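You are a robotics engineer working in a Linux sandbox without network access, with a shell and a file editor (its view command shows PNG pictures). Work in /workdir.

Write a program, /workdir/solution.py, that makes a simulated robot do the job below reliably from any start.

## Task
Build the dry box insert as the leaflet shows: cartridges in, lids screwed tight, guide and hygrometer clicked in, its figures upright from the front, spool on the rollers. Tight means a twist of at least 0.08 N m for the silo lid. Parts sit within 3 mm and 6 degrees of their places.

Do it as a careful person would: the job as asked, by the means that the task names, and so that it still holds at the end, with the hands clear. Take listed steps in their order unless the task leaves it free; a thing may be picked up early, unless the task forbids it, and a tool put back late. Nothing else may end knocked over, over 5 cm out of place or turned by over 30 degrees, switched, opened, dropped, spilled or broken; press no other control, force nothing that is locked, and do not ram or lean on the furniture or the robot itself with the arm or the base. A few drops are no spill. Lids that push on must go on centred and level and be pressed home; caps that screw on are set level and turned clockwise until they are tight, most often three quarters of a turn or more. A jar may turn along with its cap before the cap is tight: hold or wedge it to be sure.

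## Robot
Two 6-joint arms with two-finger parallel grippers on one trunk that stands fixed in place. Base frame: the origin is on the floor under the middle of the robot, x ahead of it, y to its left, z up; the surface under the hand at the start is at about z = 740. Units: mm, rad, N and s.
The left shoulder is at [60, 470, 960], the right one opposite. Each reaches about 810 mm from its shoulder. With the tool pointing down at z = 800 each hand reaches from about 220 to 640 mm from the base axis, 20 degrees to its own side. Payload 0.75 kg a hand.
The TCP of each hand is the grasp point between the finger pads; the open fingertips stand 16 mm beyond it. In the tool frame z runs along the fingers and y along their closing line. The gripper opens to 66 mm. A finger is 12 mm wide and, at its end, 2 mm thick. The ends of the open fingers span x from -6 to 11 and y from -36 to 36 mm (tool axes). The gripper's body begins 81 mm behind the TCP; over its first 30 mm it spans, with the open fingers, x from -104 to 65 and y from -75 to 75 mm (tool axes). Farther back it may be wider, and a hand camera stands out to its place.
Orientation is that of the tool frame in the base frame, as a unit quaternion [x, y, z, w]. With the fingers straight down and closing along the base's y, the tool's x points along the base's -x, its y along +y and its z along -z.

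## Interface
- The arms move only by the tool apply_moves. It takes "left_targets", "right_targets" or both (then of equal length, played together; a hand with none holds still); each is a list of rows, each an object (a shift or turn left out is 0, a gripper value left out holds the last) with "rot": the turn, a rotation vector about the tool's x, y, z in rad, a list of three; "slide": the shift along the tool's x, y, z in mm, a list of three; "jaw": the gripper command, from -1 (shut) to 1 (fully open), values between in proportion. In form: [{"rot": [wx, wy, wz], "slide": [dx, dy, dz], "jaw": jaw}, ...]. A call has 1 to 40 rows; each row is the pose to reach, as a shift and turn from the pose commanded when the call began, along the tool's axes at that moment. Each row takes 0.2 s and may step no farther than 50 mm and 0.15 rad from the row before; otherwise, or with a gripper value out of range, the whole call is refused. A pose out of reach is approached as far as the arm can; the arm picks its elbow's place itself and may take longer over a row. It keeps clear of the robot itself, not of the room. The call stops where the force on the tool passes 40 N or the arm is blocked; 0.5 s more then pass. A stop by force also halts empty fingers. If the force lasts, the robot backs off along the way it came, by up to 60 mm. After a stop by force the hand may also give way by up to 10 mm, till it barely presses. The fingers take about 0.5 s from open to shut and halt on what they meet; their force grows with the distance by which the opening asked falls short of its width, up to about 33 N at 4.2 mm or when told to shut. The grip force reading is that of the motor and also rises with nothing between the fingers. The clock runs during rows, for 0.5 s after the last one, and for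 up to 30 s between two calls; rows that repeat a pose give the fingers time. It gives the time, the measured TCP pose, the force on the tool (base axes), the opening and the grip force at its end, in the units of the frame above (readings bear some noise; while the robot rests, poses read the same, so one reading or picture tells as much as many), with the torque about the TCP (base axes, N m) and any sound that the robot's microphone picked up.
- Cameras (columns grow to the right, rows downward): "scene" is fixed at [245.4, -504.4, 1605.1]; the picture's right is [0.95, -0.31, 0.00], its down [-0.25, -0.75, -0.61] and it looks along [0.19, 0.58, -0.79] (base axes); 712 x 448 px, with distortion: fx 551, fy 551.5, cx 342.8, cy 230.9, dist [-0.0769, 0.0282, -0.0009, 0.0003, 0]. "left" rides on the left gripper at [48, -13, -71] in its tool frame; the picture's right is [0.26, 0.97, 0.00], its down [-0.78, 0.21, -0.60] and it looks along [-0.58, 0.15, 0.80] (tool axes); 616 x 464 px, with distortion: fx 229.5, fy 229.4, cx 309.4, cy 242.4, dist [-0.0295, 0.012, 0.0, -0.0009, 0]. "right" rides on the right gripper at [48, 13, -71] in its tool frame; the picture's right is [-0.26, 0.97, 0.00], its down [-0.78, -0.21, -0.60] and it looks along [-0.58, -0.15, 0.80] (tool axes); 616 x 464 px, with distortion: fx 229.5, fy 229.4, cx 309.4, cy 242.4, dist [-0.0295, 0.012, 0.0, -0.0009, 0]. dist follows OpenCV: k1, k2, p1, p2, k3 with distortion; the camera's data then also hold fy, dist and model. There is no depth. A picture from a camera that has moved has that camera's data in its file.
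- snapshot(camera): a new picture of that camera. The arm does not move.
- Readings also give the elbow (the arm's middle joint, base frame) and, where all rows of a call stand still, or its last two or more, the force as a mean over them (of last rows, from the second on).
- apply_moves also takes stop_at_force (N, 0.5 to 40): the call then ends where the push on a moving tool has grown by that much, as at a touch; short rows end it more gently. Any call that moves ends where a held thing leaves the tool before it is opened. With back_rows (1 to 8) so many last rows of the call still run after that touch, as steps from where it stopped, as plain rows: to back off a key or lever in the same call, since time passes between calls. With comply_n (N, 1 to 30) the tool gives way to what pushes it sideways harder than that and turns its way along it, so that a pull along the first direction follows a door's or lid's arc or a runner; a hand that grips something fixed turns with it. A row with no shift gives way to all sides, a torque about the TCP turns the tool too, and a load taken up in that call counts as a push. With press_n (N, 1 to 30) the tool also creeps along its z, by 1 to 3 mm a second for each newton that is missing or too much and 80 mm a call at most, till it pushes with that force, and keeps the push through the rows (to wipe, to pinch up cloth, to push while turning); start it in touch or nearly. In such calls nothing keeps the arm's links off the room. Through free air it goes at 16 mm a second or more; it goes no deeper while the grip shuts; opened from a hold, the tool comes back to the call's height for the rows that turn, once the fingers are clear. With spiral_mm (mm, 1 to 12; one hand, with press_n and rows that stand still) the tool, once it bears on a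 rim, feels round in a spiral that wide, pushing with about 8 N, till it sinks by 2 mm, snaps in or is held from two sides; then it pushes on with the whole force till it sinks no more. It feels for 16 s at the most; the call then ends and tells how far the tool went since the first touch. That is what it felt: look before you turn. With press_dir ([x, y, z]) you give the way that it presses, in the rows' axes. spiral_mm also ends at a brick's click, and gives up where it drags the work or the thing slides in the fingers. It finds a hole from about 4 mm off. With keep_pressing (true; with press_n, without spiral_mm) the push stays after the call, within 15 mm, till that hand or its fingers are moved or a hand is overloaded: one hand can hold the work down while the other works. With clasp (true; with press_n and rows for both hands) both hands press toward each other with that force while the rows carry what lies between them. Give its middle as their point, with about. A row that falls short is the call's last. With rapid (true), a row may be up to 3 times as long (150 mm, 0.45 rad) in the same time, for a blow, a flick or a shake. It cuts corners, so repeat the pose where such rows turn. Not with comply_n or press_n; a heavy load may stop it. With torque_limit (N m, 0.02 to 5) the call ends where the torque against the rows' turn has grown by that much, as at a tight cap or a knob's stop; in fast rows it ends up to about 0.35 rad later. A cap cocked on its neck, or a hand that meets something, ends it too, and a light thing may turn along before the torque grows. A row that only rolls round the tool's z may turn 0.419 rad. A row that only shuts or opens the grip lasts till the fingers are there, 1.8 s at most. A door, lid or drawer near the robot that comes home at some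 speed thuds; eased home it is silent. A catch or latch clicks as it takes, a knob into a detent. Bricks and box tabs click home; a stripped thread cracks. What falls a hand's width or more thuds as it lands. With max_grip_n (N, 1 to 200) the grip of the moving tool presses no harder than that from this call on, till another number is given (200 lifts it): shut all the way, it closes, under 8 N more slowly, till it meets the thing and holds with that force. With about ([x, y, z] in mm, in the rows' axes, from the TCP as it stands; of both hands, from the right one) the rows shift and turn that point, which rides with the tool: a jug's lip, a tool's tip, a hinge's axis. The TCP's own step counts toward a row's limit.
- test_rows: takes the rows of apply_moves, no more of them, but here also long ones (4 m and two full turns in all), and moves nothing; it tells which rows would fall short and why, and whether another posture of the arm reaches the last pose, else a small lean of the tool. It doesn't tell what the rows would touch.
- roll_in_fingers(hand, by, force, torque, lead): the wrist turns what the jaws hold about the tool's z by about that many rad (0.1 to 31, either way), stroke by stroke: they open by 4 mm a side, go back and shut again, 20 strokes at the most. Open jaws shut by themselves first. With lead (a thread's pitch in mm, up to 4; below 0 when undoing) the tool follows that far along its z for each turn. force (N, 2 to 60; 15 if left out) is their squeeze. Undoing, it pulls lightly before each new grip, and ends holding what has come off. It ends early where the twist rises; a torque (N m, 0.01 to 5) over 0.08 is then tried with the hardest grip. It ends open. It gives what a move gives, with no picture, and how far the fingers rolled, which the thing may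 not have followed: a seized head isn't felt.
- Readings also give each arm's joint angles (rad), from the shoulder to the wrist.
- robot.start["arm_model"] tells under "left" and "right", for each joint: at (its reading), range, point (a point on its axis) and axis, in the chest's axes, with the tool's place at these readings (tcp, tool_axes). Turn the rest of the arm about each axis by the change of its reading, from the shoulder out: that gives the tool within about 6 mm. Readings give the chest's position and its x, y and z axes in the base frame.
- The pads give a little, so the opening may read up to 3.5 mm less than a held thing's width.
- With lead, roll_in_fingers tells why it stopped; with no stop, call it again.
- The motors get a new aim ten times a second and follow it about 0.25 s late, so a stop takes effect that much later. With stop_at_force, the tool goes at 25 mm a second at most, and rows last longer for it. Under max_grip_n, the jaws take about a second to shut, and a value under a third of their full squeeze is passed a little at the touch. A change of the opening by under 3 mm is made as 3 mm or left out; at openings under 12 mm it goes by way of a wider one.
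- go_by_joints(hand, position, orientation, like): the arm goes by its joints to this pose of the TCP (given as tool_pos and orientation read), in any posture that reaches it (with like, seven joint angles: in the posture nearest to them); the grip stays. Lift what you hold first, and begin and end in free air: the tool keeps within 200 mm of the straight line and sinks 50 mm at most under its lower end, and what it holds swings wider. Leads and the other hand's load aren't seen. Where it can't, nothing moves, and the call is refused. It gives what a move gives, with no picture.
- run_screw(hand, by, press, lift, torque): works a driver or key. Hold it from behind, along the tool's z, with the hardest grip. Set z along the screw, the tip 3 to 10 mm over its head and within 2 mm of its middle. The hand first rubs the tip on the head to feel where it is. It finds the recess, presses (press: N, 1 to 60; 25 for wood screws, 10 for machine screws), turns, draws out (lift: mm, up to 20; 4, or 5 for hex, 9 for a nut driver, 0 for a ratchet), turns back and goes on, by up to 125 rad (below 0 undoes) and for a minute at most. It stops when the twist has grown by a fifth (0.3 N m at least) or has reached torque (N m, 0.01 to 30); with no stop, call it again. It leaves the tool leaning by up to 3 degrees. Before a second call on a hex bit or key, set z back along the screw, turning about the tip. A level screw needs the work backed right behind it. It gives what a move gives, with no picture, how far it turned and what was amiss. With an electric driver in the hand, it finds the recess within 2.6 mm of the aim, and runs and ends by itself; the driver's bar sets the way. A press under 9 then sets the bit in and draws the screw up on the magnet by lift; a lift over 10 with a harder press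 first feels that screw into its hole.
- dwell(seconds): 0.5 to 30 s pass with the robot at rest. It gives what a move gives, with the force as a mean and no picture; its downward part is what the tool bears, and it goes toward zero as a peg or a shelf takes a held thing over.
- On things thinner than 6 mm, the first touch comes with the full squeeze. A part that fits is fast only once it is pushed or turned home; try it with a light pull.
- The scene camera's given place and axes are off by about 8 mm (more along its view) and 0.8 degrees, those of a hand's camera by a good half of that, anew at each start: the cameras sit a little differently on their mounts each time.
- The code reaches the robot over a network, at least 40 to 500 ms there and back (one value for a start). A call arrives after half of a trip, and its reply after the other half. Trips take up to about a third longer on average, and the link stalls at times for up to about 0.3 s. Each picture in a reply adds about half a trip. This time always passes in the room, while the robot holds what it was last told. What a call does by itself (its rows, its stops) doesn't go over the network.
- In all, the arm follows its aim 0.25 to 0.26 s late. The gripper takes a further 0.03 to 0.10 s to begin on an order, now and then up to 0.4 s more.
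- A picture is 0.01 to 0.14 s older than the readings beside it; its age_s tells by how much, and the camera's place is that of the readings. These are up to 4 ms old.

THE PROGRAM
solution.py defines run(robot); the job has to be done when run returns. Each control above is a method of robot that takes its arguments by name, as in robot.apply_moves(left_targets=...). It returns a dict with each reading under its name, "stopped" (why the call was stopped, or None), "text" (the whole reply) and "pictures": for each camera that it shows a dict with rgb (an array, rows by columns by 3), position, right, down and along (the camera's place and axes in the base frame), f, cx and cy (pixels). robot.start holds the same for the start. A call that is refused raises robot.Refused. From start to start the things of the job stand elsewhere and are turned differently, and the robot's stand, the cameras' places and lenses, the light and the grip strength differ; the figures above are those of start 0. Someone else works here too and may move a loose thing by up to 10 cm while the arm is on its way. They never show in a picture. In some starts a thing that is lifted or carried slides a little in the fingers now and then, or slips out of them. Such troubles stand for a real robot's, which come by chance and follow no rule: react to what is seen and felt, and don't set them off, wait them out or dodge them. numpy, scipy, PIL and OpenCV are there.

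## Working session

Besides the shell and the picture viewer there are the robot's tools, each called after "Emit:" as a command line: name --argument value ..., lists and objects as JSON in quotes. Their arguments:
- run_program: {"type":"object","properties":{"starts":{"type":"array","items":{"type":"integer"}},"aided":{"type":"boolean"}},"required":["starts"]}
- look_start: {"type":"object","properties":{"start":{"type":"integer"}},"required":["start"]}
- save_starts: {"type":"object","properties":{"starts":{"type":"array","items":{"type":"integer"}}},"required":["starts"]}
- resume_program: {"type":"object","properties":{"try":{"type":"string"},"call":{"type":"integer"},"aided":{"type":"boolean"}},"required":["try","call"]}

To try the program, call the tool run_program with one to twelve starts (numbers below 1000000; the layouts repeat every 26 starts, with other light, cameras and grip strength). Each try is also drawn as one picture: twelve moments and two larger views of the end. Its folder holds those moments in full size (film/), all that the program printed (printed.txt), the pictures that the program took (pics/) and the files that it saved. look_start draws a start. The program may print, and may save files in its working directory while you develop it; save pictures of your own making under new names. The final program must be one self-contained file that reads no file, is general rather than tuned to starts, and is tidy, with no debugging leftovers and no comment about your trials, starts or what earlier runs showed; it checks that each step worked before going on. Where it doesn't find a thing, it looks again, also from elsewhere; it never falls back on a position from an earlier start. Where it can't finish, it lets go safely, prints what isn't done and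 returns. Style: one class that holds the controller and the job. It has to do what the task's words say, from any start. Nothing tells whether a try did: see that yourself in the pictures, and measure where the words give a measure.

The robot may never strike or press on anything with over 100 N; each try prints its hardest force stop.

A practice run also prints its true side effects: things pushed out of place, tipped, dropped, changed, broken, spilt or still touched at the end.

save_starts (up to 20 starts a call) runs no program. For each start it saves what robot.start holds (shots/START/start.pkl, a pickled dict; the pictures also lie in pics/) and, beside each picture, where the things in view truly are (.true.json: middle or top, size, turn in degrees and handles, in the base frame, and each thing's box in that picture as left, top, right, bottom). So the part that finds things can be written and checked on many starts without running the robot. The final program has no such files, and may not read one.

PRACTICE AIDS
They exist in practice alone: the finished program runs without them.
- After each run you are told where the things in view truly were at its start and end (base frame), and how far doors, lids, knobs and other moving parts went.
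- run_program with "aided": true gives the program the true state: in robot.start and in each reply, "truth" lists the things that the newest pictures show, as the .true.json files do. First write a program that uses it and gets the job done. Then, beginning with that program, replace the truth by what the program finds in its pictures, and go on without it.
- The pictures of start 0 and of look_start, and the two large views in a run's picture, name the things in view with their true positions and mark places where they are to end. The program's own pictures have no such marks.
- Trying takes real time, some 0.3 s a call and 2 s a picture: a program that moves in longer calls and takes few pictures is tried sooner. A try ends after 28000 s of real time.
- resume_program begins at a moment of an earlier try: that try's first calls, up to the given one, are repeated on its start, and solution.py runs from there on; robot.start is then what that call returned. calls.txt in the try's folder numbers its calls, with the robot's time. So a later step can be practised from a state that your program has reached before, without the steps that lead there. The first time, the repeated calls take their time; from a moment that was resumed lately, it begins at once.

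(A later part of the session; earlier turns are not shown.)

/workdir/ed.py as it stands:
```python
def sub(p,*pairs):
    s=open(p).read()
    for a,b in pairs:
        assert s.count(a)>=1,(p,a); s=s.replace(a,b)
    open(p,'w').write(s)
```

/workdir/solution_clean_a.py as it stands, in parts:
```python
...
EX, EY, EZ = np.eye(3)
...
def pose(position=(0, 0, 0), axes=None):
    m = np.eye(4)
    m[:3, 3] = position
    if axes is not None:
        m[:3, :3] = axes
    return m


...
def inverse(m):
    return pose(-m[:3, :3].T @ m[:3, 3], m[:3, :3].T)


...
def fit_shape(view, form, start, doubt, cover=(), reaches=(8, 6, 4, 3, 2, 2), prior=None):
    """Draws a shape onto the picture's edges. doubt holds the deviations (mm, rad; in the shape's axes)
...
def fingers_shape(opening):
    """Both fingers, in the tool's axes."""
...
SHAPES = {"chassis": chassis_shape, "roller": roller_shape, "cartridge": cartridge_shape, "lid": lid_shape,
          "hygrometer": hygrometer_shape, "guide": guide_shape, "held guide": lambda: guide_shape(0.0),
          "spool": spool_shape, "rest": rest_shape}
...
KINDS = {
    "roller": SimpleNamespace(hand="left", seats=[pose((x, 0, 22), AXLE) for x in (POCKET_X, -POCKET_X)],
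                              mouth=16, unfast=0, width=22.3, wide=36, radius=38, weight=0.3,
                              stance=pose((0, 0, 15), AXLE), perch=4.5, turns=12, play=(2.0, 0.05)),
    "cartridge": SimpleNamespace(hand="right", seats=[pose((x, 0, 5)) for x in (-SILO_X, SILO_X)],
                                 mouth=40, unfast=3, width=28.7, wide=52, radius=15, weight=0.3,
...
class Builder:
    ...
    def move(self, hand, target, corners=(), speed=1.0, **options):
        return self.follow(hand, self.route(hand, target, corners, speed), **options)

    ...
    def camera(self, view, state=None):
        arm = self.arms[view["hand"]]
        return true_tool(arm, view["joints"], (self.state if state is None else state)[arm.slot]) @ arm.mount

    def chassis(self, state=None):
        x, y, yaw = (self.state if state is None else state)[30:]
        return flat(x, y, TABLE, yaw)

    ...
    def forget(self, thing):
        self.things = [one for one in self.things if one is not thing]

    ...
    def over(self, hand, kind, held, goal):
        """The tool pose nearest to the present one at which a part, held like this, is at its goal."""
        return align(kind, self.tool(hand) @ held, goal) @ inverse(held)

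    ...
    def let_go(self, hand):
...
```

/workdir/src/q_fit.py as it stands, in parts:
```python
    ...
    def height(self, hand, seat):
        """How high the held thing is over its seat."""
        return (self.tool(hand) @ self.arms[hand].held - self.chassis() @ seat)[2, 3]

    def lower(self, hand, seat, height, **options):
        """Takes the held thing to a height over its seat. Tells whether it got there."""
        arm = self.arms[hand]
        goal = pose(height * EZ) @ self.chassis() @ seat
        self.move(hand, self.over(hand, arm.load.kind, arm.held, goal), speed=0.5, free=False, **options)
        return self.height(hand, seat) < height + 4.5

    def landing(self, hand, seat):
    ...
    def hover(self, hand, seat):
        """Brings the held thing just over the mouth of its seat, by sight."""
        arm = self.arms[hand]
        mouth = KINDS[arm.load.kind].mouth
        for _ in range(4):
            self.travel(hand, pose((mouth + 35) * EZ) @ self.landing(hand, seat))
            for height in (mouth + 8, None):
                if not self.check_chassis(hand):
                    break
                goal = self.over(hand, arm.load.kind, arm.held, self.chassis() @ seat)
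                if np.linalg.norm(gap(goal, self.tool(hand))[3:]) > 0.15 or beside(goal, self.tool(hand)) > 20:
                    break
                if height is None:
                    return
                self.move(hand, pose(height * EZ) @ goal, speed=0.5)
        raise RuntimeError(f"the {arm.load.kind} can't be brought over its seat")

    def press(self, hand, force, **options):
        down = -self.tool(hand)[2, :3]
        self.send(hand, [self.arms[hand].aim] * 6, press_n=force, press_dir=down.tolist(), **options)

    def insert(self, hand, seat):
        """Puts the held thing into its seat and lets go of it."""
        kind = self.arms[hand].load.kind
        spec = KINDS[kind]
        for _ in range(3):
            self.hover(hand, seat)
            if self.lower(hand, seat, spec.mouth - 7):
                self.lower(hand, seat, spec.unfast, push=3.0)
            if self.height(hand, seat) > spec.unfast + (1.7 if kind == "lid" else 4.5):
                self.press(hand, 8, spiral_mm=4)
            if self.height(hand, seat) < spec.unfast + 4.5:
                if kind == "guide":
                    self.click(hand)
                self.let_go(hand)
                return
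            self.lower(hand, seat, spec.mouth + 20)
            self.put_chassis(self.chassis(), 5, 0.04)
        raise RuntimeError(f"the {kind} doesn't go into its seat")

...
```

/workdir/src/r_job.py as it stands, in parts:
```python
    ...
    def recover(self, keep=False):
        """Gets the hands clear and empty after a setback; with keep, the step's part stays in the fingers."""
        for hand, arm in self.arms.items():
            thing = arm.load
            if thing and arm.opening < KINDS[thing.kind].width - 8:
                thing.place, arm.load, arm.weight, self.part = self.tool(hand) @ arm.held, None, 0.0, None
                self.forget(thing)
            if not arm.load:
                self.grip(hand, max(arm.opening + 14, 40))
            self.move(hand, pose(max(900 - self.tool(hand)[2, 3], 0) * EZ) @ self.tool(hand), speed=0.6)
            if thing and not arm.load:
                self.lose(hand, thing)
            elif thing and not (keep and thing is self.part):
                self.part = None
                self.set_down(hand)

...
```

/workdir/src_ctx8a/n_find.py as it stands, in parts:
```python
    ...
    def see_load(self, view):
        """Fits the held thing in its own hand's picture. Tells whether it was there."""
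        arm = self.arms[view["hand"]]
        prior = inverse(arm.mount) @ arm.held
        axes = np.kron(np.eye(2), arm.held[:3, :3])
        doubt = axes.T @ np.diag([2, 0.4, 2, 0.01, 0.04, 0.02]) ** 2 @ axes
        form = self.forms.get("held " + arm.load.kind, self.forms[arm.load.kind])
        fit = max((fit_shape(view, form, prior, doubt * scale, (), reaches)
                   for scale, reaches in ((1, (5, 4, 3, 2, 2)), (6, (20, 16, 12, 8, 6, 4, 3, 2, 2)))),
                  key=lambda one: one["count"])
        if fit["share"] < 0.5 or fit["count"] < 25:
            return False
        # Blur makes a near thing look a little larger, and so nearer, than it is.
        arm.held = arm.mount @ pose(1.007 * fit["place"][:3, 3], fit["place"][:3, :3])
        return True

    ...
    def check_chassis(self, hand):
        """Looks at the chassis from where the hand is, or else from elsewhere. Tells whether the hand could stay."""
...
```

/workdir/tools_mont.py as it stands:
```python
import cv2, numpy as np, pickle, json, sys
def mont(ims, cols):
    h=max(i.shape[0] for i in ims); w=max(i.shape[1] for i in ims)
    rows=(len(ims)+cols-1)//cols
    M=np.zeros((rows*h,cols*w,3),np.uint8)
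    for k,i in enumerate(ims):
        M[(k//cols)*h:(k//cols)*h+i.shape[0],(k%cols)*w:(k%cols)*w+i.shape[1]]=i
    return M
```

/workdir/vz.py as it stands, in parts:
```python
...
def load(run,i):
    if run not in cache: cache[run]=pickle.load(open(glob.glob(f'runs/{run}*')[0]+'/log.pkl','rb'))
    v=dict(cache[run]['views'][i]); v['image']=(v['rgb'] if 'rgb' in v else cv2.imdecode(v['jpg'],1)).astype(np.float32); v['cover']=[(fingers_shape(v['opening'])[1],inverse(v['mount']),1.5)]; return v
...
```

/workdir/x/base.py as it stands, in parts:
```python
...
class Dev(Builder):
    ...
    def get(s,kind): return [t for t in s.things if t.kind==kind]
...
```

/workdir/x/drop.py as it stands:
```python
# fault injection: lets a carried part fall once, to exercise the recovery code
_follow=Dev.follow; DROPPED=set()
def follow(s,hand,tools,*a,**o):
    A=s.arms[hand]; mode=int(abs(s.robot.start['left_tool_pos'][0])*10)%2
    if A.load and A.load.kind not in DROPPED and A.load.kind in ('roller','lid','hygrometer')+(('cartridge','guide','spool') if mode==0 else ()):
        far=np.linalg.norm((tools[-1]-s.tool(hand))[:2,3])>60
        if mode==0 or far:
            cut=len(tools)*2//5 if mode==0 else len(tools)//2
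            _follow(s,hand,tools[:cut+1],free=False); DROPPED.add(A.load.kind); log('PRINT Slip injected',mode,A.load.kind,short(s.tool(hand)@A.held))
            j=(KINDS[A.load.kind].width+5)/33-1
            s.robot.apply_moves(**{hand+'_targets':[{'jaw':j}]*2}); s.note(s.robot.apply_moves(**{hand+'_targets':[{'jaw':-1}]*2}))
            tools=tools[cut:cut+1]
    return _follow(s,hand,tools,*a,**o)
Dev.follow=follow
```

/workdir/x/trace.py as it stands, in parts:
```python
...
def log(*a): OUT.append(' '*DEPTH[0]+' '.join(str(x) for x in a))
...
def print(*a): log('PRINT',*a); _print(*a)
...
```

```bash
cd /workdir && cat t_slide3.py; cat src/c_fit.py; ls runs | tail -30; cat build.py; cat vv.py
```

```text
import sys,glob,re,numpy as np
rows={}
for d in sorted(glob.glob('runs/02[2-9]*')+glob.glob('runs/03*')):
    try: L=open(d+'/trace.txt').read().splitlines()
    except OSError: continue
    first=False
    for l in L:
        s=l.strip()
        if s.startswith('PICK'): first=True; kind=s.split()[2].split('@')[0]
        m=re.match(r'see_load v(\d+) -> (\w+) \S+ \[(.*?)\] tilt (\S+)',s)
        if m and first and kind in('roller','spool'):
            first=False
            p=np.array(m[3].split(),float)
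            rows.setdefault(kind,[]).append((d[5:],m[1],p[0],abs(p[1]),p[2],float(m[4])))
for k,r in rows.items():
    a=np.array([x[2:] for x in r]); med=np.median(a,0); print(k,len(r),med.round(1),a.std(0).round(1))
    for x,e in zip(r,a-med):
        if np.abs(e[2])>3.2 or (k=='spool' and np.abs(e[:2]).max()>4): print('   ',x[:2],e.round(1))

# ---------------------------------------------------------------- pictures

def project(view, points):
    """Pixels of points given in the camera's axes."""
    z = np.maximum(points[..., 2], 1e-3)
    x, y = points[..., 0] / z, points[..., 1] / z
    k1, k2, p1, p2, k3 = view["dist"]
    r = np.minimum(x * x + y * y, 3.5)
    gain = 1 + r * (k1 + r * (k2 + r * k3))
    return np.stack([view["f"] * (x * gain + 2 * p1 * x * y + p2 * (r + 2 * x * x)) + view["cx"],
                     view["fy"] * (y * gain + p1 * (r + 2 * y * y) + 2 * p2 * x * y) + view["cy"]], -1)


def sight(view, pixels):
    """Directions, in the camera's axes, in which pixels look."""
    matrix = np.array([[view["f"], 0, view["cx"]], [0, view["fy"], view["cy"]], [0, 0, 1.0]])
    plain = cv2.undistortPoints(np.asarray(pixels, float).reshape(-1, 1, 2), matrix, view["dist"])
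    return np.c_[plain.reshape(-1, 2), np.ones(len(plain))]


def sample(image, pixels):
    grid = pixels.astype(np.float32).reshape(len(pixels), -1, 2)
    values = cv2.remap(image, grid[..., 0], grid[..., 1], cv2.INTER_LINEAR, borderMode=cv2.BORDER_REPLICATE)
    return values.reshape(pixels.shape[:-1] + image.shape[2:])


def make_view(picture):
    axes = np.array([picture["right"], picture["down"], picture["along"]], float).T
    left, _, right = np.linalg.svd(axes)
    view = {key: float(picture[key]) for key in ("f", "fy", "cx", "cy")}
    view.update(dist=np.array(picture["dist"], float), given=pose(picture["position"], left @ right), cover=[],
                image=cv2.GaussianBlur(np.asarray(picture["rgb"], np.float32), (0, 0), 0.6))
    return view


def shown_edges(view, form, place, cover=(), border=3):
    """The edges of a shape at a place (camera's axes) that show: their row numbers, points,
    directions along them and toward their high side, and colour weights."""
    eye = inverse(place)[:3, 3]
    rows = edges_from(form, eye)
    points, first, second = rows[:, :3], rows[:, 3:6], rows[:, 6:9]
    look = unit(eye - points)
    face1, face2 = (first * look).sum(1), (second * look).sum(1)
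    weights = np.where(((face1 > 0) & (face2 > 0))[:, None], rows[:, 12:], rows[:, 9:12])
    high = np.where((face1 > 0)[:, None], -second, -first)
    seen = carry(place, points)
    pixels = project(view, seen)
    size = view["image"].shape[1::-1]
    keep = (np.maximum(face1, face2) > 0.06) & weights.any(1) & (seen[:, 2] > 10)
    keep &= (pixels > border).all(1) & (pixels < np.subtract(size, border + 1)).all(1)
    index = np.flatnonzero(keep)
    index = index[~hidden(form, eye, points[index])]
    for other, other_place, swell in [*view["cover"], *cover]:
        back = inverse(other_place)
        index = index[~hidden(other, back[:3, 3], carry(back, seen[index]), swell)]
    return index, points[index], np.cross(first, second)[index], high[index], weights[index]


def edge_normals(view, place, points, along, high):
    pixels = project(view, carry(place, points))
    tangent = unit(project(view, carry(place, points + 0.1 * along)) - pixels)
    normal = np.c_[-tangent[:, 1], tangent[:, 0]]
    side = ((project(view, carry(place, points + 0.1 * high)) - pixels) * normal).sum(1)
    return pixels, normal * np.where(side < 0, -1, 1)[:, None]


def seek_edges(view, pixels, normal, weights, reach):
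    """For each edge point, the offset along its normal of the likeliest step in colour, and its height."""
    offsets = np.arange(-reach - 1.5, reach + 1.6, 0.5)
    tangent = np.c_[-normal[:, 1], normal[:, 0]]
    grid = (pixels[:, None, None] + offsets[:, None, None] * normal[:, None, None]
            + np.array([-1.0, 0.0, 1.0])[:, None] * tangent[:, None, None])
    profile = np.einsum("nosc,nc->no", sample(view["image"], grid), weights) / 3
    slope = (profile[:, 4:] + profile[:, 3:-1] - profile[:, 1:-3] - profile[:, :-4]) / 3
    offsets = offsets[2:-2]
    middle = slope[:, 1:-1]
    peaks = np.where((middle >= slope[:, :-2]) & (middle > slope[:, 2:]), np.maximum(middle, 0), 0)
    best = (np.sqrt(peaks) * np.exp(-0.5 * (offsets[1:-1] / reach) ** 2)).argmax(1)
    row = np.arange(len(best))
    before, top, after = slope[row, best], slope[row, best + 1], slope[row, best + 2]
    shift = np.clip(0.5 * (before - after) / np.minimum(before - 2 * top + after, -1e-6), -1, 1)
    return offsets[best + 1] + 0.5 * shift, peaks[row, best]


def pixel_rates(view, place, points, normal):
    """How far each edge point moves along its normal for a small step of the shape, in its own axes."""
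    seen = carry(place, points)
    slant = np.c_[normal, -(normal * seen[:, :2]).sum(1) / seen[:, 2]] * (view["f"] / seen[:, 2:])
    slant = slant @ place[:3, :3]
    return np.c_[slant, np.cross(points, slant)]


def fit_shape(view, form, start, doubt, cover=(), reaches=(8, 6, 4, 3, 2, 2), prior=None):
    """Draws a shape onto the picture's edges. doubt holds the deviations (mm, rad; in the shape's axes)
    of the prior place, or their covariance. Gives a dict: place, the share and count of the shown
    edge points that were met, and the information that they hold on a step of the shape."""
    doubt = np.asarray(doubt, float)
    stiffness = np.linalg.inv(doubt) if doubt.ndim == 2 else np.diag(1 / doubt ** 2)
    prior = start if prior is None else prior
    place = start
    for reach in reaches:
        _, points, along, high, weights = shown_edges(view, form, place, cover)
        if len(points) < 8:
            return {"place": start, "share": 0.0, "count": 0, "shown": len(points), "info": np.zeros((6, 6))}
        pixels, normal = edge_normals(view, place, points, along, high)
        offset, height = seek_edges(view, pixels, normal, weights, reach)
        found = pixels + offset[:, None] * normal
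        trust = np.clip((height - 1.0) / 5.0, 0, 1)
        for scale in (0.5 * reach, 0.3 * reach, 0.2 * reach):
            miss = ((found - project(view, carry(place, points))) * normal).sum(1)
            weight = trust / (1 + (miss / max(scale, 0.6)) ** 2) ** 2
            rates = pixel_rates(view, place, points, normal)
            info = rates.T @ (rates * weight[:, None])
            place = place @ nudge(np.linalg.solve(info + stiffness,
                                                  rates.T @ (weight * miss) + stiffness @ gap(place, prior)))
    met = (np.abs(miss) < 1.0) & (height > 2.0)
    return {"place": place, "share": float(met.mean()), "count": int(met.sum()), "shown": len(met), "info": info}


def slide_shape(view, form, place, reach, cover=()):
    """Coarse search: turns the place about the camera to where, within reach pixels, the edges agree best."""
    _, points, along, high, weights = shown_edges(view, form, place, cover)
    if len(points) < 8:
        return place, 0.0
    pick = slice(None, None, max(1, len(points) // 200))
    pixels, normal = edge_normals(view, place, points[pick], along[pick], high[pick])
    if "soft" not in view:
        view["soft"] = cv2.GaussianBlur(view["image"], (0, 0), 1.2)
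    steps = np.arange(-reach, reach + 1, 2.0)
    shifts = np.stack(np.meshgrid(steps, steps), -1).reshape(-1, 2)
    at = pixels[:, None] + shifts
    rise = sample(view["soft"], at + 1.5 * normal[:, None]) - sample(view["soft"], at - 1.5 * normal[:, None])
    score = np.tanh(np.einsum("nsc,nc->ns", rise, weights[pick]) / 15).mean(0)
    best = (score - 0.03 * (shifts ** 2).sum(1) / reach ** 2).argmax()
    a, b = unit(sight(view, [pixels.mean(0), pixels.mean(0) + shifts[best]]))
    return pose(axes=between(a, b)) @ place, float(score[best])


def share_shown(view, form, place, cover=()):
    """How much of a shape's edges is neither covered nor beyond the picture's border."""
    whole = len(shown_edges(dict(view, cover=[]), form, place, border=-1e6)[0])
    return len(shown_edges(view, form, place, cover)[0]) / max(whole, 1)
030_start104
030_start105
030_start107
030_start108
030_start109
030_start110
030_start114
030_start119
030_start120
030_start124
030_start126
030_start127
031_start129
031_start130
031_start140
031_start145
031_start146
031_start147
031_start151
031_start154
031_start158
031_start177
031_start180
031_start184
032_start111
032_start112
032_start113
032_start115
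032_start116
032_start117
import sys,glob
s=''.join(open(f).read() for f in sorted(glob.glob('/workdir/src/*.py')))
for f in sys.argv[1:]: s+='\n\n'+open(f).read()
open('/workdir/solution.py','w').write(s); compile(s,'solution.py','exec'); print(len(s.splitlines()),'lines')
# usage: vv.py run cols scale idx...   (overlay with +idx)
from dev import *
from types import SimpleNamespace
D=pickle.load(open(glob.glob(f'runs/{sys.argv[1]}*')[0]+'/log.pkl','rb')); V=D['views']; F={k:m() for k,m in SHAPES.items()}; ims=[]; sc=float(sys.argv[3])
print(len(V),''.join(v['hand'][0] for v in V))
for a in sys.argv[4:]:
    over=a.startswith('+'); i=int(a.lstrip('+')); v=dict(V[i]); v['image']=(v['rgb'] if 'rgb' in v else cv2.imdecode(v['jpg'],1)).astype(np.float32); items=[]
    v['cover']=[(fingers_shape(v['opening'])[1],inverse(v['mount']),1.5)] if v['hand']!='scene' else []
    if over:
        items=[(F[k],inverse(v['cam'])@P) for k,P,st in v['things'] if st!='held']
        if v['held']: items.append((F[v['held'][0]],inverse(v['mount'])@v['held'][1]))
    im=draw(v,items,2,flip=v['hand']!='scene'); im=cv2.resize(im,(int(616*sc),int(464*sc)),interpolation=cv2.INTER_AREA); cv2.putText(im,str(i),(5,20),0,.6,(0,255,255),2); ims.append(im)
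cv2.imwrite('v/a.png',mont(ims,int(sys.argv[2])))
```

```bash
cd /workdir && cat dev.py | head -20; cat > t_load.py <<'E'
# offline: see_load with a prior that is off along gravity
from dev import *
import sys, time
from multiprocessing import Pool
F={k:m() for k,m in SHAPES.items()}
def load_fit(v,kind,held,new):
    prior=inverse(v['mount'])@held
    axes=np.kron(np.eye(2),held[:3,:3]); doubt=axes.T@np.diag([2,0.4,2,0.01,0.04,0.02])**2@axes
    form=F.get('held '+kind,F[kind])
    fits=[fit_shape(v,form,prior,doubt*scale,(),reaches) for scale,reaches in ((1,(5,4,3,2,2)),(6,(20,16,12,8,6,4,3,2,2)))]
    fit=max(fits,key=lambda o:o['count'])
    if new and fit['share']<new:
        down=-v['cam'][2,:3]
        fits+=[fit_shape(v,form,pose(d*down)@prior,doubt*6,(),(20,16,12,8,6,4,3,2,2)) for d in (8,16,24)]
        fit=max(fits,key=lambda o:o['count']*o['share'])
    return (v['mount']@fit['place']),fit['share'],fit['count']
def one(run):
    D=pickle.load(open(run+'/log.pkl','rb')); out=[]
    for v in D['views']:
        if not v['held']: continue
        v=dict(v); v['image']=cv2.imdecode(v['jpg'],1).astype(np.float32); v['cover']=[(fingers_shape(v['opening'])[1],inverse(v['mount']),1.5)]
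        kind,held=v['held']; base,s0,c0=load_fit(v,kind,held,0)
        up=(v['cam']@inverse(v['mount']))[2,:3]
        for d in (0,8,14,22):
            h=pose(d*up)@(held if d==0 else base); r=[]
            for new in (0,2):
                p,s,c=load_fit(v,kind,h,new); r+=[np.linalg.norm((p-base)[:3,3]),s,c]
            out.append((run,v['no'],kind,d,s0,c0,*r))
    return out
if __name__=='__main__':
    runs=sorted(glob.glob('runs/031*'))
    with Pool(4) as p: R=sum(p.map(one,runs),[])
    pickle.dump(R,open('v/load.pkl','wb'))
    for kind in KINDS:
        for d in (0,8,14,22):
            a=np.array([r[4:] for r in R if r[2]==kind and r[3]==d]); 
            print(kind,d,len(a),'base share med %.2f min %.2f'%(np.median(a[:,0]),a[:,0].min()),'old bad %d'%(a[:,2]>2).sum(),'(share max %.2f)'%a[a[:,2]>2,3].max(initial=0),'new bad %d'%(a[:,5]>2).sum())
E
nproc; time python3 t_load.py
```

```text
import pickle, json, sys, os, time, glob
import numpy as np, cv2
from tools_mont import mont
np.set_printoptions(precision=2,suppress=True,linewidth=200)
for _f in ('a_geom','b_shape','c_fit','d_parts','e_arm','f_plan','g_kinds','h_paint'): exec(open(f'/workdir/src/{_f}.py').read())
def draw(view,items,s=2,crop=None,flip=True):
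    im=cv2.resize(np.clip(view['image'][...,::-1],0,255).astype(np.uint8),None,fx=s,fy=s,interpolation=cv2.INTER_CUBIC)
    for it in items:
        form,place=it[:2]; cover=it[2] if len(it)>2 else ()
        _,P,A,H,W=shown_edges(view,form,place,cover)
        if len(P)==0: continue
        px,n=edge_normals(view,place,P,A,H); off,hh=seek_edges(view,px,n,W,2)
        for p,o,h in zip(px,off,hh):
            cv2.circle(im,(int((p[0]+.5)*s),int((p[1]+.5)*s)),1,(0,255,0) if abs(o)<1 and h>2 else (0,0,255),-1)
    if crop is not None:
        x,y,r=[int(v) for v in crop]; im=cv2.copyMakeBorder(im,r*s,r*s,r*s,r*s,0)[max(0,y*s):max(0,y*s)+2*r*s,max(0,x*s):max(0,x*s)+2*r*s]
    return cv2.rotate(im,cv2.ROTATE_180) if flip else im
def refine_dims(make,D,obs,keys,iters=4,reaches=(4,3,2,2),prior=3.0,verbose=True):
    """obs: list of dict(view,place,doubt,cover). joint refinement of dims and poses"""
    D=dict(D); D0=dict(D)
2
roller 0 48 base share med 0.70 min 0.48 old bad 0 (share max 0.00) new bad 0
roller 8 48 base share med 0.70 min 0.48 old bad 5 (share max 0.53) new bad 4
roller 14 48 base share med 0.70 min 0.48 old bad 27 (share max 0.40) new bad 2
roller 22 48 base share med 0.70 min 0.48 old bad 48 (share max 0.28) new bad 2
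cartridge 0 48 base share med 0.88 min 0.74 old bad 0 (share max 0.00) new bad 2
cartridge 8 48 base share med 0.88 min 0.74 old bad 11 (share max 0.88) new bad 3
cartridge 14 48 base share med 0.88 min 0.74 old bad 30 (share max 0.77) new bad 2
cartridge 22 48 base share med 0.88 min 0.74 old bad 48 (share max 0.42) new bad 4
lid 0 57 base share med 0.81 min 0.70 old bad 0 (share max 0.00) new bad 0
lid 8 57 base share med 0.81 min 0.70 old bad 2 (share max 0.31) new bad 0
lid 14 57 base share med 0.81 min 0.70 old bad 10 (share max 0.30) new bad 0
lid 22 57 base share med 0.81 min 0.70 old bad 57 (share max 0.48) new bad 0
hygrometer 0 25 base share med 0.90 min 0.80 old bad 0 (share max 0.00) new bad 0
hygrometer 8 25 base share med 0.90 min 0.80 old bad 9 (share max 0.35) new bad 0
hygrometer 14 25 base share med 0.90 min 0.80 old bad 25 (share max 0.32) new bad 0
hygrometer 22 25 base share med 0.90 min 0.80 old bad 25 (share max 0.40) new bad 0
guide 0 24 base share med 0.75 min 0.65 old bad 0 (share max 0.00) new bad 1
guide 8 24 base share med 0.75 min 0.65 old bad 0 (share max 0.00) new bad 0
guide 14 24 base share med 0.75 min 0.65 old bad 14 (share max 0.78) new bad 2
guide 22 24 base share med 0.75 min 0.65 old bad 24 (share max 0.53) new bad 2
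spool 0 12 base share med 0.76 min 0.55 old bad 0 (share max 0.00) new bad 0
spool 8 12 base share med 0.76 min 0.55 old bad 3 (share max 0.09) new bad 0
spool 14 12 base share med 0.76 min 0.55 old bad 12 (share max 0.19) new bad 0
spool 22 12 base share med 0.76 min 0.55 old bad 12 (share max 0.10) new bad 0
real	0m49.109s
user	1m37.113s
sys	0m0.132s
```

```bash
cd /workdir && python3 - <<'E'
import pickle,numpy as np
R=pickle.load(open('v/load.pkl','rb'))
for r in R:
    if r[9]>2 or (r[3] in (8,14) and r[6]>2 and r[7]>0.5): print(r[0][5:],r[1:4],' base %.2f/%d old d%.1f %.2f/%d new d%.1f %.2f/%d'%r[4:])
E
```

```text
031_start129 (43, 'cartridge', 8)  base 0.85/62 old d5.3 0.58/45 new d0.1 0.85/62
031_start129 (48, 'cartridge', 8)  base 0.89/65 old d2.0 0.88/63 new d2.3 0.89/64
031_start129 (48, 'cartridge', 14)  base 0.89/65 old d19.8 0.30/21 new d2.5 0.89/64
031_start129 (48, 'cartridge', 22)  base 0.89/65 old d15.2 0.23/17 new d2.1 0.88/63
031_start129 (85, 'guide', 14)  base 0.75/61 old d2.7 0.78/66 new d2.7 0.78/66
031_start129 (85, 'guide', 22)  base 0.75/61 old d19.4 0.38/37 new d2.7 0.78/66
031_start129 (86, 'guide', 14)  base 0.73/61 old d2.8 0.74/61 new d0.4 0.78/60
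031_start130 (40, 'cartridge', 14)  base 0.82/59 old d3.3 0.67/49 new d0.1 0.82/59
031_start130 (45, 'cartridge', 8)  base 0.96/74 old d3.7 0.74/56 new d0.0 0.96/74
031_start130 (46, 'cartridge', 8)  base 0.91/70 old d3.8 0.71/55 new d0.0 0.91/70
031_start130 (79, 'guide', 0)  base 0.75/63 old d0.0 0.75/63 new d23.7 0.66/80
031_start140 (81, 'guide', 14)  base 0.72/73 old d2.3 0.73/74 new d0.5 0.75/77
031_start145 (29, 'roller', 8)  base 0.63/79 old d6.0 0.51/61 new d5.9 0.53/64
031_start145 (29, 'roller', 14)  base 0.63/79 old d10.0 0.24/38 new d6.0 0.54/64
031_start145 (29, 'roller', 22)  base 0.63/79 old d28.2 0.16/18 new d6.0 0.54/64
031_start145 (30, 'roller', 8)  base 0.66/82 old d4.3 0.53/65 new d4.4 0.56/66
031_start145 (30, 'roller', 14)  base 0.66/82 old d9.7 0.23/36 new d4.4 0.56/66
031_start145 (30, 'roller', 22)  base 0.66/82 old d22.0 0.14/17 new d4.4 0.56/66
031_start145 (41, 'cartridge', 8)  base 0.84/62 old d5.5 0.69/54 new d1.0 0.85/63
031_start145 (41, 'cartridge', 22)  base 0.84/62 old d20.2 0.27/20 new d3.4 0.70/53
031_start145 (42, 'cartridge', 8)  base 0.74/55 old d4.1 0.72/55 new d2.9 0.74/55
031_start145 (42, 'cartridge', 14)  base 0.74/55 old d6.2 0.63/47 new d2.8 0.74/55
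031_start145 (42, 'cartridge', 22)  base 0.74/55 old d27.3 0.18/14 new d2.8 0.74/55
031_start145 (76, 'guide', 14)  base 0.83/67 old d2.1 0.77/63 new d1.0 0.85/68
031_start145 (77, 'guide', 14)  base 0.81/66 old d3.2 0.74/60 new d0.1 0.84/66
031_start146 (37, 'cartridge', 14)  base 0.81/56 old d5.0 0.64/46 new d0.3 0.81/56
031_start147 (83, 'guide', 14)  base 0.72/62 old d2.4 0.75/60 new d0.7 0.75/64
031_start147 (84, 'guide', 14)  base 0.71/60 old d2.6 0.77/61 new d2.6 0.77/61
031_start147 (84, 'guide', 22)  base 0.71/60 old d15.8 0.38/32 new d2.6 0.77/61
031_start154 (28, 'roller', 8)  base 0.58/70 old d3.9 0.40/53 new d5.8 0.44/55
031_start154 (29, 'roller', 8)  base 0.63/76 old d3.0 0.36/48 new d6.0 0.46/58
031_start154 (46, 'cartridge', 8)  base 0.77/53 old d10.1 0.59/42 new d1.3 0.73/51
031_start154 (46, 'cartridge', 14)  base 0.77/53 old d10.2 0.58/41 new d1.4 0.71/50
031_start154 (46, 'cartridge', 22)  base 0.77/53 old d21.9 0.19/15 new d10.1 0.59/42
031_start154 (47, 'cartridge', 8)  base 0.74/52 old d2.5 0.70/51 new d0.3 0.74/52
031_start154 (53, 'cartridge', 0)  base 0.81/55 old d0.0 0.81/55 new d2.9 0.86/59
031_start154 (53, 'cartridge', 8)  base 0.81/55 old d0.7 0.81/56 new d2.8 0.85/58
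031_start158 (45, 'cartridge', 14)  base 0.96/76 old d3.3 0.70/54 new d0.1 0.97/76
031_start158 (79, 'guide', 14)  base 0.80/64 old d2.1 0.73/61 new d0.9 0.80/64
031_start177 (77, 'guide', 14)  base 0.67/55 old d6.9 0.55/55 new d0.8 0.64/54
031_start180 (37, 'cartridge', 14)  base 0.90/64 old d4.4 0.74/56 new d0.0 0.90/64
031_start180 (42, 'cartridge', 0)  base 0.82/58 old d0.0 0.82/58 new d2.2 0.89/63
031_start184 (39, 'cartridge', 14)  base 0.85/60 old d6.1 0.60/45 new d0.2 0.87/62
031_start184 (45, 'cartridge', 14)  base 0.96/74 old d2.8 0.77/58 new d0.0 0.96/74
031_start184 (46, 'cartridge', 14)  base 0.95/73 old d6.4 0.52/43 new d0.1 0.96/75
```

```bash
cd /workdir && python3 - <<'E'
import re
s=open('t_load.py').read()
a=s.index("    if new and fit"); b=s.index("    return (v['mount']@fit")
s=s[:a]+'''    if new:
        down=-v['cam'][2,:3]
        for d in (8,16,24):
            other=fit_shape(v,form,pose(d*down)@prior,doubt*6,(),(20,16,12,8,6,4,3,2,2))
            if other['share']>fit['share']+0.08 and other['count']>fit['count']: fit=other
'''+s[b:]
s=s.replace("glob.glob('runs/031*')","glob.glob('runs/031*')+glob.glob('runs/030*')+glob.glob('runs/032*')")
open('t_load.py','w').write(s)
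E
time python3 t_load.py; python3 - <<'E'
import pickle,numpy as np
R=pickle.load(open('v/load.pkl','rb'))
for r in R:
    if r[9]>3.5 or r[3]==0 and r[9]>0.5: print(r[0][5:],r[1:4],' base %.2f/%d old d%.1f %.2f/%d new d%.1f %.2f/%d'%r[4:])
E
```

```text
roller 0 120 base share med 0.72 min 0.48 old bad 0 (share max 0.00) new bad 0
roller 8 120 base share med 0.72 min 0.48 old bad 7 (share max 0.53) new bad 4
roller 14 120 base share med 0.72 min 0.48 old bad 81 (share max 0.41) new bad 2
roller 22 120 base share med 0.72 min 0.48 old bad 120 (share max 0.28) new bad 2
cartridge 0 120 base share med 0.88 min 0.65 old bad 0 (share max 0.00) new bad 1
cartridge 8 120 base share med 0.88 min 0.65 old bad 19 (share max 0.91) new bad 7
cartridge 14 120 base share med 0.88 min 0.65 old bad 70 (share max 0.91) new bad 8
cartridge 22 120 base share med 0.88 min 0.65 old bad 120 (share max 0.87) new bad 10
lid 0 143 base share med 0.81 min 0.68 old bad 0 (share max 0.00) new bad 0
lid 8 143 base share med 0.81 min 0.68 old bad 4 (share max 0.35) new bad 0
lid 14 143 base share med 0.81 min 0.68 old bad 25 (share max 0.36) new bad 0
lid 22 143 base share med 0.81 min 0.68 old bad 143 (share max 0.48) new bad 0
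hygrometer 0 61 base share med 0.90 min 0.78 old bad 0 (share max 0.00) new bad 0
hygrometer 8 61 base share med 0.90 min 0.78 old bad 22 (share max 0.63) new bad 1
hygrometer 14 61 base share med 0.90 min 0.78 old bad 58 (share max 0.32) new bad 1
hygrometer 22 61 base share med 0.90 min 0.78 old bad 61 (share max 0.46) new bad 1
guide 0 65 base share med 0.80 min 0.08 old bad 0 (share max 0.00) new bad 5
guide 8 65 base share med 0.80 min 0.08 old bad 7 (share max 0.81) new bad 7
guide 14 65 base share med 0.80 min 0.08 old bad 34 (share max 0.81) new bad 19
guide 22 65 base share med 0.80 min 0.08 old bad 65 (share max 0.57) new bad 19
spool 0 28 base share med 0.78 min 0.55 old bad 0 (share max 0.00) new bad 0
spool 8 28 base share med 0.78 min 0.55 old bad 12 (share max 0.27) new bad 0
spool 14 28 base share med 0.78 min 0.55 old bad 28 (share max 0.20) new bad 0
spool 22 28 base share med 0.78 min 0.55 old bad 28 (share max 0.10) new bad 0
030_start108 (78, 'guide', 14)  base 0.76/66 old d7.6 0.76/71 new d7.6 0.76/71
030_start108 (78, 'guide', 22)  base 0.76/66 old d16.7 0.44/42 new d7.6 0.76/71
030_start114 (77, 'hygrometer', 8)  base 0.82/98 old d6.0 0.63/80 new d6.0 0.63/80
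030_start114 (77, 'hygrometer', 14)  base 0.82/98 old d12.9 0.24/31 new d5.8 0.64/80
030_start114 (77, 'hygrometer', 22)  base 0.82/98 old d24.8 0.23/32 new d5.8 0.64/80
031_start145 (29, 'roller', 8)  base 0.63/79 old d6.0 0.51/61 new d6.0 0.51/61
031_start145 (29, 'roller', 14)  base 0.63/79 old d10.0 0.24/38 new d6.0 0.54/64
031_start145 (29, 'roller', 22)  base 0.63/79 old d28.2 0.16/18 new d6.0 0.54/64
031_start145 (30, 'roller', 8)  base 0.66/82 old d4.3 0.53/65 new d4.3 0.53/65
031_start145 (30, 'roller', 14)  base 0.66/82 old d9.7 0.23/36 new d4.2 0.54/66
031_start145 (30, 'roller', 22)  base 0.66/82 old d22.0 0.14/17 new d4.2 0.54/66
031_start145 (42, 'cartridge', 8)  base 0.74/55 old d4.1 0.72/55 new d4.1 0.72/55
031_start154 (28, 'roller', 8)  base 0.58/70 old d3.9 0.40/53 new d3.9 0.40/53
031_start154 (29, 'roller', 8)  base 0.63/76 old d3.0 0.36/48 new d6.0 0.46/58
031_start154 (46, 'cartridge', 22)  base 0.77/53 old d21.9 0.19/15 new d10.2 0.58/41
031_start177 (77, 'guide', 14)  base 0.67/55 old d6.9 0.55/55 new d6.9 0.55/55
031_start177 (77, 'guide', 22)  base 0.67/55 old d17.6 0.37/34 new d6.9 0.55/55
032_start111 (93, 'guide', 0)  base 0.55/56 old d0.0 0.55/56 new d18.1 0.86/100
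032_start111 (93, 'guide', 8)  base 0.55/56 old d2.6 0.48/47 new d19.4 0.87/102
032_start111 (93, 'guide', 14)  base 0.55/56 old d3.3 0.47/47 new d18.8 0.91/105
032_start111 (94, 'guide', 0)  base 0.62/65 old d0.0 0.62/65 new d18.0 0.72/84
032_start111 (94, 'guide', 8)  base 0.62/65 old d6.8 0.53/51 new d17.5 0.73/85
032_start111 (94, 'guide', 14)  base 0.62/65 old d7.4 0.54/52 new d17.8 0.71/83
032_start111 (94, 'guide', 22)  base 0.62/65 old d22.2 0.33/35 new d7.4 0.54/52
032_start111 (95, 'guide', 0)  base 0.46/50 old d0.0 0.46/50 new d17.1 0.79/92
032_start111 (95, 'guide', 8)  base 0.46/50 old d7.3 0.41/46 new d16.8 0.80/94
032_start111 (95, 'guide', 14)  base 0.46/50 old d11.2 0.40/47 new d17.0 0.78/91
032_start111 (95, 'guide', 22)  base 0.46/50 old d21.5 0.36/38 new d4.9 0.61/66
032_start112 (88, 'guide', 14)  base 0.73/57 old d4.3 0.71/57 new d4.3 0.71/57
032_start112 (88, 'guide', 22)  base 0.73/57 old d16.7 0.38/33 new d4.3 0.71/57
032_start113 (47, 'cartridge', 0)  base 0.65/49 old d0.0 0.65/49 new d5.3 0.74/53
032_start113 (47, 'cartridge', 8)  base 0.65/49 old d4.2 0.60/45 new d7.5 0.80/57
032_start113 (47, 'cartridge', 14)  base 0.65/49 old d19.2 0.36/25 new d5.0 0.71/51
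032_start113 (47, 'cartridge', 22)  base 0.65/49 old d16.7 0.24/18 new d3.7 0.63/47
032_start113 (99, 'guide', 0)  base 0.08/5 old d0.0 0.08/5 new d18.1 0.17/14
032_start113 (99, 'guide', 8)  base 0.08/5 old d8.4 0.18/14 new d10.8 0.27/20
032_start113 (99, 'guide', 14)  base 0.08/5 old d14.3 0.14/9 new d8.5 0.23/18
032_start113 (99, 'guide', 22)  base 0.08/5 old d21.6 0.14/10 new d8.5 0.23/18
032_start113 (100, 'guide', 0)  base 0.10/7 old d0.0 0.10/7 new d22.9 0.21/16
032_start113 (100, 'guide', 8)  base 0.10/7 old d10.7 0.29/21 new d10.7 0.29/21
032_start113 (100, 'guide', 14)  base 0.10/7 old d13.4 0.20/14 new d13.4 0.20/14
032_start113 (100, 'guide', 22)  base 0.10/7 old d22.8 0.14/10 new d22.8 0.14/10
real	2m6.993s
user	4m11.126s
sys	0m0.195s
```

```bash
cd /workdir && python3 - <<'E'
from ed import sub
sub('src/n_find.py',('''        fit = max((fit_shape(view, form, prior, doubt * scale, (), reaches)
                   for scale, reaches in ((1, (5, 4, 3, 2, 2)), (6, (20, 16, 12, 8, 6, 4, 3, 2, 2)))),
                  key=lambda one: one["count"])
''','''        down, wide = -self.camera(view)[2, :3], (20, 16, 12, 8, 6, 4, 3, 2, 2)
        fit = fit_shape(view, form, prior, doubt, (), (5, 4, 3, 2, 2))
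        for slide in (0, 8, 16, 24):
            other = fit_shape(view, form, pose(slide * down) @ prior, 6 * doubt, (), wide)
            if other["count"] > fit["count"] and (not slide or other["share"] > fit["share"] + 0.08):
                fit = other
'''),
('"""Fits the held thing in its own hand\'s picture. Tells whether it was there."""','"""Fits the held thing, which may have slid down, in its own hand\'s picture. Tells whether it was there."""'))
sub('src/q_fit.py',('''        """Takes the held thing to a height over its seat. Tells whether it got there."""
        arm = self.arms[hand]
        goal = pose(height * EZ) @ self.chassis() @ seat
        self.move(hand, self.over(hand, arm.load.kind, arm.held, goal), speed=0.5, free=False, **options)
        return self.height(hand, seat) < height + 4.5
''','''        """Takes the held thing to a height over its seat, unless it has clicked in. Tells whether it got there."""
        arm = self.arms[hand]
        goal = pose(height * EZ) @ self.chassis() @ seat
        if not self.joined:
            self.move(hand, self.over(hand, arm.load.kind, arm.held, goal), speed=0.5, free=False, **options)
        return self.height(hand, seat) < height + 4.5
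'''),
('''            for height in (mouth + 8, None):
                if not self.check_chassis(hand):
''','''            for height in (mouth + 8, None):
                if self.joined:
                    return
                if not self.check_chassis(hand):
'''),
('''            if self.height(hand, seat) > spec.unfast + (1.7 if kind == "lid" else 4.5):
                self.press(hand, 8, spiral_mm=4)
            if self.height(hand, seat) < spec.unfast + 4.5:
''','''            if not self.joined and self.height(hand, seat) > spec.unfast + (1.7 if kind == "lid" else 4.5):
                self.press(hand, 8, spiral_mm=4)
            if self.joined or self.height(hand, seat) < spec.unfast + 4.5:
'''))
sub('src/r_job.py',('''                self.forget(thing)
            if not arm.load:
''','''                self.forget(thing)
            elif thing and thing is self.part and self.joined:
                self.let_go(hand)
                continue
            if not arm.load:
'''))
E
grep -n "joined" src/*.py; python3 build.py && python3 t_lint.py
```

```text
src/m_control.py:9:        self.stood, self.part, self.joined = None, None, False
src/m_control.py:31:        self.joined = self.joined or "snap" in (reply.get("heard") or "")
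src/q_fit.py:12:        if not self.joined:
src/q_fit.py:30:                if self.joined:
src/q_fit.py:54:            if not self.joined and self.height(hand, seat) > spec.unfast + (1.7 if kind == "lid" else 4.5):
src/q_fit.py:56:            if self.joined or self.height(hand, seat) < spec.unfast + 4.5:
src/q_fit.py:110:        allowed = 0.1 if self.joined else 0.05 if thing.kind == "hygrometer" else 0.07
src/q_fit.py:147:            if not self.joined:
src/q_fit.py:162:        if not self.joined:
src/q_fit.py:203:            self.joined, first = True, arm.joints[5]
src/r_job.py:29:            elif thing and thing is self.part and self.joined:
src/r_job.py:49:            self.part, self.joined = arm.load, False
src/r_job.py:53:            if not self.joined:
src/r_job.py:56:        if kind == "lid" or kind in ("hygrometer", "guide") and not self.joined:
1845 lines
unused def run
unused def __init__
```

```bash
cd /workdir && cp -r src src_ctx9a && python3 build.py x/trace.py x/drop.py
```

```text
1961 lines
```

Emit:
run_program --starts '[111,115,116,117,118,121]' --aided true

```text
start 111: the program ran to its end; ended at 908 s after 536 calls; force stops 0; side effects: none; picture: runs/033_start111/film.png
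truly, at the start (base frame, mm): insert chassis middle [366.0, 13.0, 762.0], turned -30.0 degrees; spool roller middle [428.0, 308.0, 760.0], turned -2.0 degrees; spool roller middle [426.0, 253.0, 760.0], turned -2.0 degrees; desiccant cartridge middle [417.0, -193.0, 767.0], turned -106.0 degrees; desiccant cartridge middle [489.0, -229.0, 767.0], turned -76.0 degrees; sample spool middle [641.0, 314.0, 815.0], turned -98.0 degrees; silo lid middle [563.0, -184.0, 754.0], turned -64.0 degrees; silo lid middle [662.0, -282.0, 754.0], turned 139.0 degrees; hygrometer middle [623.0, -102.0, 750.0], turned 34.0 degrees; filament guide middle [429.0, 360.0, 785.0], turned -92.0 degrees; roller rest middle [427.0, 302.0, 750.0], turned -92.0 degrees
truly, at the end (base frame, mm): insert chassis middle [351.0, -98.0, 762.0], turned -24.0 degrees; spool roller middle [342.0, -65.0, 762.0], turned -114.0 degrees; spool roller middle [416.0, -98.0, 762.0], turned -114.0 degrees; sample spool middle [379.0, -81.0, 832.0], turned 156.0 degrees; silo lid middle [288.0, -41.0, 790.0], turned 175.0 degrees; silo lid middle [469.0, -121.0, 790.0], turned 168.0 degrees; filament guide middle [245.0, -22.0, 786.0], turned -24.0 degrees
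Setback: the roller has slipped out of the fingers.
Setback: the roller has slipped out of the fingers.
Setback: the roller has slipped out of the fingers.
Setback: the cartridge has slipped out of the fingers.
Setback: the lid has slipped out of the fingers.
Setback: the hygrometer has slipped out of the fingers.
Setback: the guide has slipped out of the fingers.
The insert is built.

start 115: the program ran to its end; ended at 829 s after 408 calls; force stops 0; side effects: none; picture: runs/033_start115/film.png
truly, at the start (base frame, mm): insert chassis middle [536.0, 27.0, 762.0], turned -167.0 degrees; spool roller middle [420.0, 265.0, 760.0], turned 13.0 degrees; spool roller middle [432.0, 211.0, 760.0], turned 13.0 degrees; desiccant cartridge middle [477.0, -111.0, 767.0], turned -58.0 degrees; desiccant cartridge middle [372.0, -140.0, 767.0], turned -81.0 degrees; sample spool middle [616.0, 279.0, 815.0], turned -101.0 degrees; silo lid middle [472.0, -202.0, 754.0], turned -95.0 degrees; silo lid middle [528.0, -298.0, 754.0], turned -59.0 degrees; hygrometer middle [698.0, -214.0, 750.0], turned 47.0 degrees; filament guide middle [409.0, 316.0, 785.0], turned -77.0 degrees; roller rest middle [421.0, 259.0, 750.0], turned -77.0 degrees
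truly, at the end (base frame, mm): insert chassis middle [351.0, -35.0, 762.0], turned -36.0 degrees; spool roller middle [350.0, 0.0, 762.0], turned -126.0 degrees; sample spool middle [382.0, -25.0, 832.0], turned 144.0 degrees; silo lid middle [302.0, 34.0, 790.0], turned 7.0 degrees; hygrometer middle [342.0, -79.0, 755.0], turned -36.0 degrees; filament guide middle [264.0, 61.0, 786.0], turned -36.0 degrees; roller rest middle [420.0, 261.0, 750.0], turned -77.0 degrees
Setback: the roller has slipped out of the fingers.
Setback: the lid has slipped out of the fingers.
Setback: the hygrometer has slipped out of the fingers.
The insert is built.

start 116: the program ran to its end; ended at 700 s after 370 calls; force stops 0; side effects: none; picture: runs/033_start116/film.png
truly, at the start (base frame, mm): insert chassis middle [536.0, -56.0, 762.0], turned 176.0 degrees; spool roller middle [400.0, 168.0, 760.0], turned 24.0 degrees; spool roller middle [422.0, 118.0, 760.0], turned 24.0 degrees; desiccant cartridge middle [565.0, -177.0, 767.0], turned -63.0 degrees; desiccant cartridge middle [444.0, -298.0, 767.0], turned 63.0 degrees; sample spool middle [612.0, 237.0, 815.0], turned -53.0 degrees; silo lid middle [539.0, -264.0, 754.0], turned 78.0 degrees; silo lid middle [625.0, -383.0, 754.0], turned -116.0 degrees; hygrometer middle [635.0, -195.0, 750.0], turned -91.0 degrees; filament guide middle [378.0, 215.0, 785.0], turned -66.0 degrees; roller rest middle [402.0, 162.0, 750.0], turned -66.0 degrees; spool chock middle [612.0, 237.0, 752.0], turned -53.0 degrees
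truly, at the end (base frame, mm): insert chassis middle [334.0, -49.0, 762.0], turned -36.0 degrees; spool roller middle [332.0, -14.0, 762.0], turned -126.0 degrees; spool roller middle [397.0, -62.0, 762.0], turned -126.0 degrees; sample spool middle [365.0, -38.0, 832.0], turned 144.0 degrees; silo lid middle [445.0, -96.0, 790.0], turned -79.0 degrees; silo lid middle [284.0, 20.0, 790.0], turned 29.0 degrees; hygrometer middle [325.0, -93.0, 755.0], turned -36.0 degrees; filament guide middle [246.0, 47.0, 786.0], turned -36.0 degrees; roller rest middle [400.0, 167.0, 750.0], turned -65.0 degrees
Setback: the roller has slipped out of the fingers.
Setback: the lid has slipped out of the fingers.
Setback: the hygrometer has slipped out of the fingers.
The insert is built.

start 117: the program ran to its end; ended at 1117 s after 458 calls; force stops 0; side effects: none; picture: runs/033_start117/film.png
truly, at the start (base frame, mm): insert chassis middle [417.0, 109.0, 762.0], turned -166.0 degrees; spool roller middle [460.0, 346.0, 760.0], turned -36.0 degrees; spool roller middle [428.0, 301.0, 760.0], turned -36.0 degrees; desiccant cartridge middle [464.0, -23.0, 767.0], turned 1.0 degrees; desiccant cartridge middle [466.0, -223.0, 767.0], turned -89.0 degrees; sample spool middle [601.0, 322.0, 815.0], turned -91.0 degrees; silo lid middle [634.0, -144.0, 754.0], turned -93.0 degrees; silo lid middle [530.0, -199.0, 754.0], turned -49.0 degrees; hygrometer middle [560.0, -87.0, 750.0], turned -63.0 degrees; filament guide middle [490.0, 389.0, 785.0], turned -126.0 degrees; roller rest middle [456.0, 341.0, 750.0], turned -126.0 degrees; spool chock middle [601.0, 322.0, 752.0], turned -91.0 degrees
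truly, at the end (base frame, mm): insert chassis middle [324.0, -47.0, 762.0], turned -47.0 degrees; spool roller middle [181.0, 133.0, 755.0], turned -61.0 degrees; spool roller middle [384.0, -71.0, 762.0], turned -137.0 degrees; desiccant cartridge middle [464.0, -23.0, 767.0], turned 1.0 degrees; desiccant cartridge middle [466.0, -223.0, 767.0], turned -89.0 degrees; sample spool middle [601.0, 322.0, 815.0], turned -91.0 degrees; silo lid middle [634.0, -144.0, 754.0], turned -93.0 degrees; silo lid middle [530.0, -199.0, 754.0], turned -49.0 degrees; hygrometer middle [560.0, -87.0, 750.0], turned -63.0 degrees; filament guide middle [492.0, 392.0, 785.0], turned -126.0 degrees; roller rest middle [458.0, 346.0, 750.0], turned -126.0 degrees; spool chock middle [601.0, 322.0, 752.0], turned -91.0 degrees
Setback: the roller has slipped out of the fingers.
Setback: the roller has slipped out of the fingers.
Setback: the roller has slipped out of the fingers.
Setback: no roller is to be had.
Setback: no roller is to be had.
Setback: no roller is to be had.
Setback: no roller is to be had.
Setback: no roller is to be had.
Not done: roller, cartridge, cartridge, lid, lid, hygrometer, guide, spool.

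start 118: the program ran to its end; ended at 776 s after 384 calls; force stops 0; side effects: none; picture: runs/033_start118/film.png
truly, at the start (base frame, mm): insert chassis middle [527.0, 32.0, 762.0], turned 71.0 degrees; spool roller middle [433.0, 326.0, 760.0], turned 21.0 degrees; spool roller middle [453.0, 275.0, 760.0], turned 21.0 degrees; desiccant cartridge middle [382.0, -165.0, 767.0], turned -64.0 degrees; desiccant cartridge middle [442.0, -268.0, 767.0], turned -166.0 degrees; sample spool middle [692.0, 284.0, 815.0], turned -100.0 degrees; silo lid middle [577.0, -197.0, 754.0], turned -92.0 degrees; silo lid middle [536.0, -307.0, 754.0], turned 88.0 degrees; hygrometer middle [698.0, -253.0, 750.0], turned -93.0 degrees; filament guide middle [414.0, 375.0, 785.0], turned -69.0 degrees; roller rest middle [435.0, 321.0, 750.0], turned -69.0 degrees
truly, at the end (base frame, mm): insert chassis middle [341.0, -24.0, 762.0], turned -39.0 degrees; spool roller middle [340.0, 10.0, 762.0], turned -129.0 degrees; spool roller middle [404.0, -40.0, 762.0], turned -129.0 degrees; sample spool middle [372.0, -15.0, 832.0], turned 141.0 degrees; silo lid middle [450.0, -77.0, 790.0], turned 176.0 degrees; silo lid middle [295.0, 47.0, 790.0], turned -124.0 degrees; hygrometer middle [330.0, -68.0, 755.0], turned -39.0 degrees; filament guide middle [258.0, 77.0, 786.0], turned -39.0 degrees; roller rest middle [404.0, 239.0, 750.0], turned -51.0 degrees
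Setback: the roller has slipped out of the fingers.
Setback: the cartridge has slipped out of the fingers.
Setback: the lid has slipped out of the fingers.
Setback: the hygrometer has slipped out of the fingers.
The insert is built.

start 121: the program ran to its end; ended at 816 s after 408 calls; force stops 0; side effects: none; picture: runs/033_start121/film.png
truly, at the start (base frame, mm): insert chassis middle [548.0, -5.0, 762.0], turned 26.0 degrees; spool roller middle [382.0, 238.0, 760.0], turned 7.0 degrees; spool roller middle [389.0, 183.0, 760.0], turned 7.0 degrees; desiccant cartridge middle [433.0, -218.0, 767.0], turned -80.0 degrees; desiccant cartridge middle [505.0, -231.0, 767.0], turned -3.0 degrees; sample spool middle [622.0, 211.0, 815.0], turned -71.0 degrees; silo lid middle [601.0, -224.0, 754.0], turned -164.0 degrees; silo lid middle [477.0, -323.0, 754.0], turned -125.0 degrees; hygrometer middle [729.0, -242.0, 750.0], turned 153.0 degrees; filament guide middle [376.0, 289.0, 785.0], turned -83.0 degrees; roller rest middle [383.0, 232.0, 750.0], turned -83.0 degrees
truly, at the end (base frame, mm): insert chassis middle [339.0, -43.0, 762.0], turned -34.0 degrees; spool roller middle [335.0, -8.0, 762.0], turned -124.0 degrees; spool roller middle [403.0, -52.0, 762.0], turned -124.0 degrees; sample spool middle [369.0, -30.0, 832.0], turned 146.0 degrees; silo lid middle [452.0, -85.0, 790.0], turned 179.0 degrees; silo lid middle [286.0, 24.0, 790.0], turned 40.0 degrees; filament guide middle [247.0, 50.0, 786.0], turned -33.0 degrees
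Setback: the roller has slipped out of the fingers.
Setback: the cartridge has slipped out of the fingers.
Setback: the lid has slipped out of the fingers.
Setback: the hygrometer has slipped out of the fingers.
The insert is built.
```

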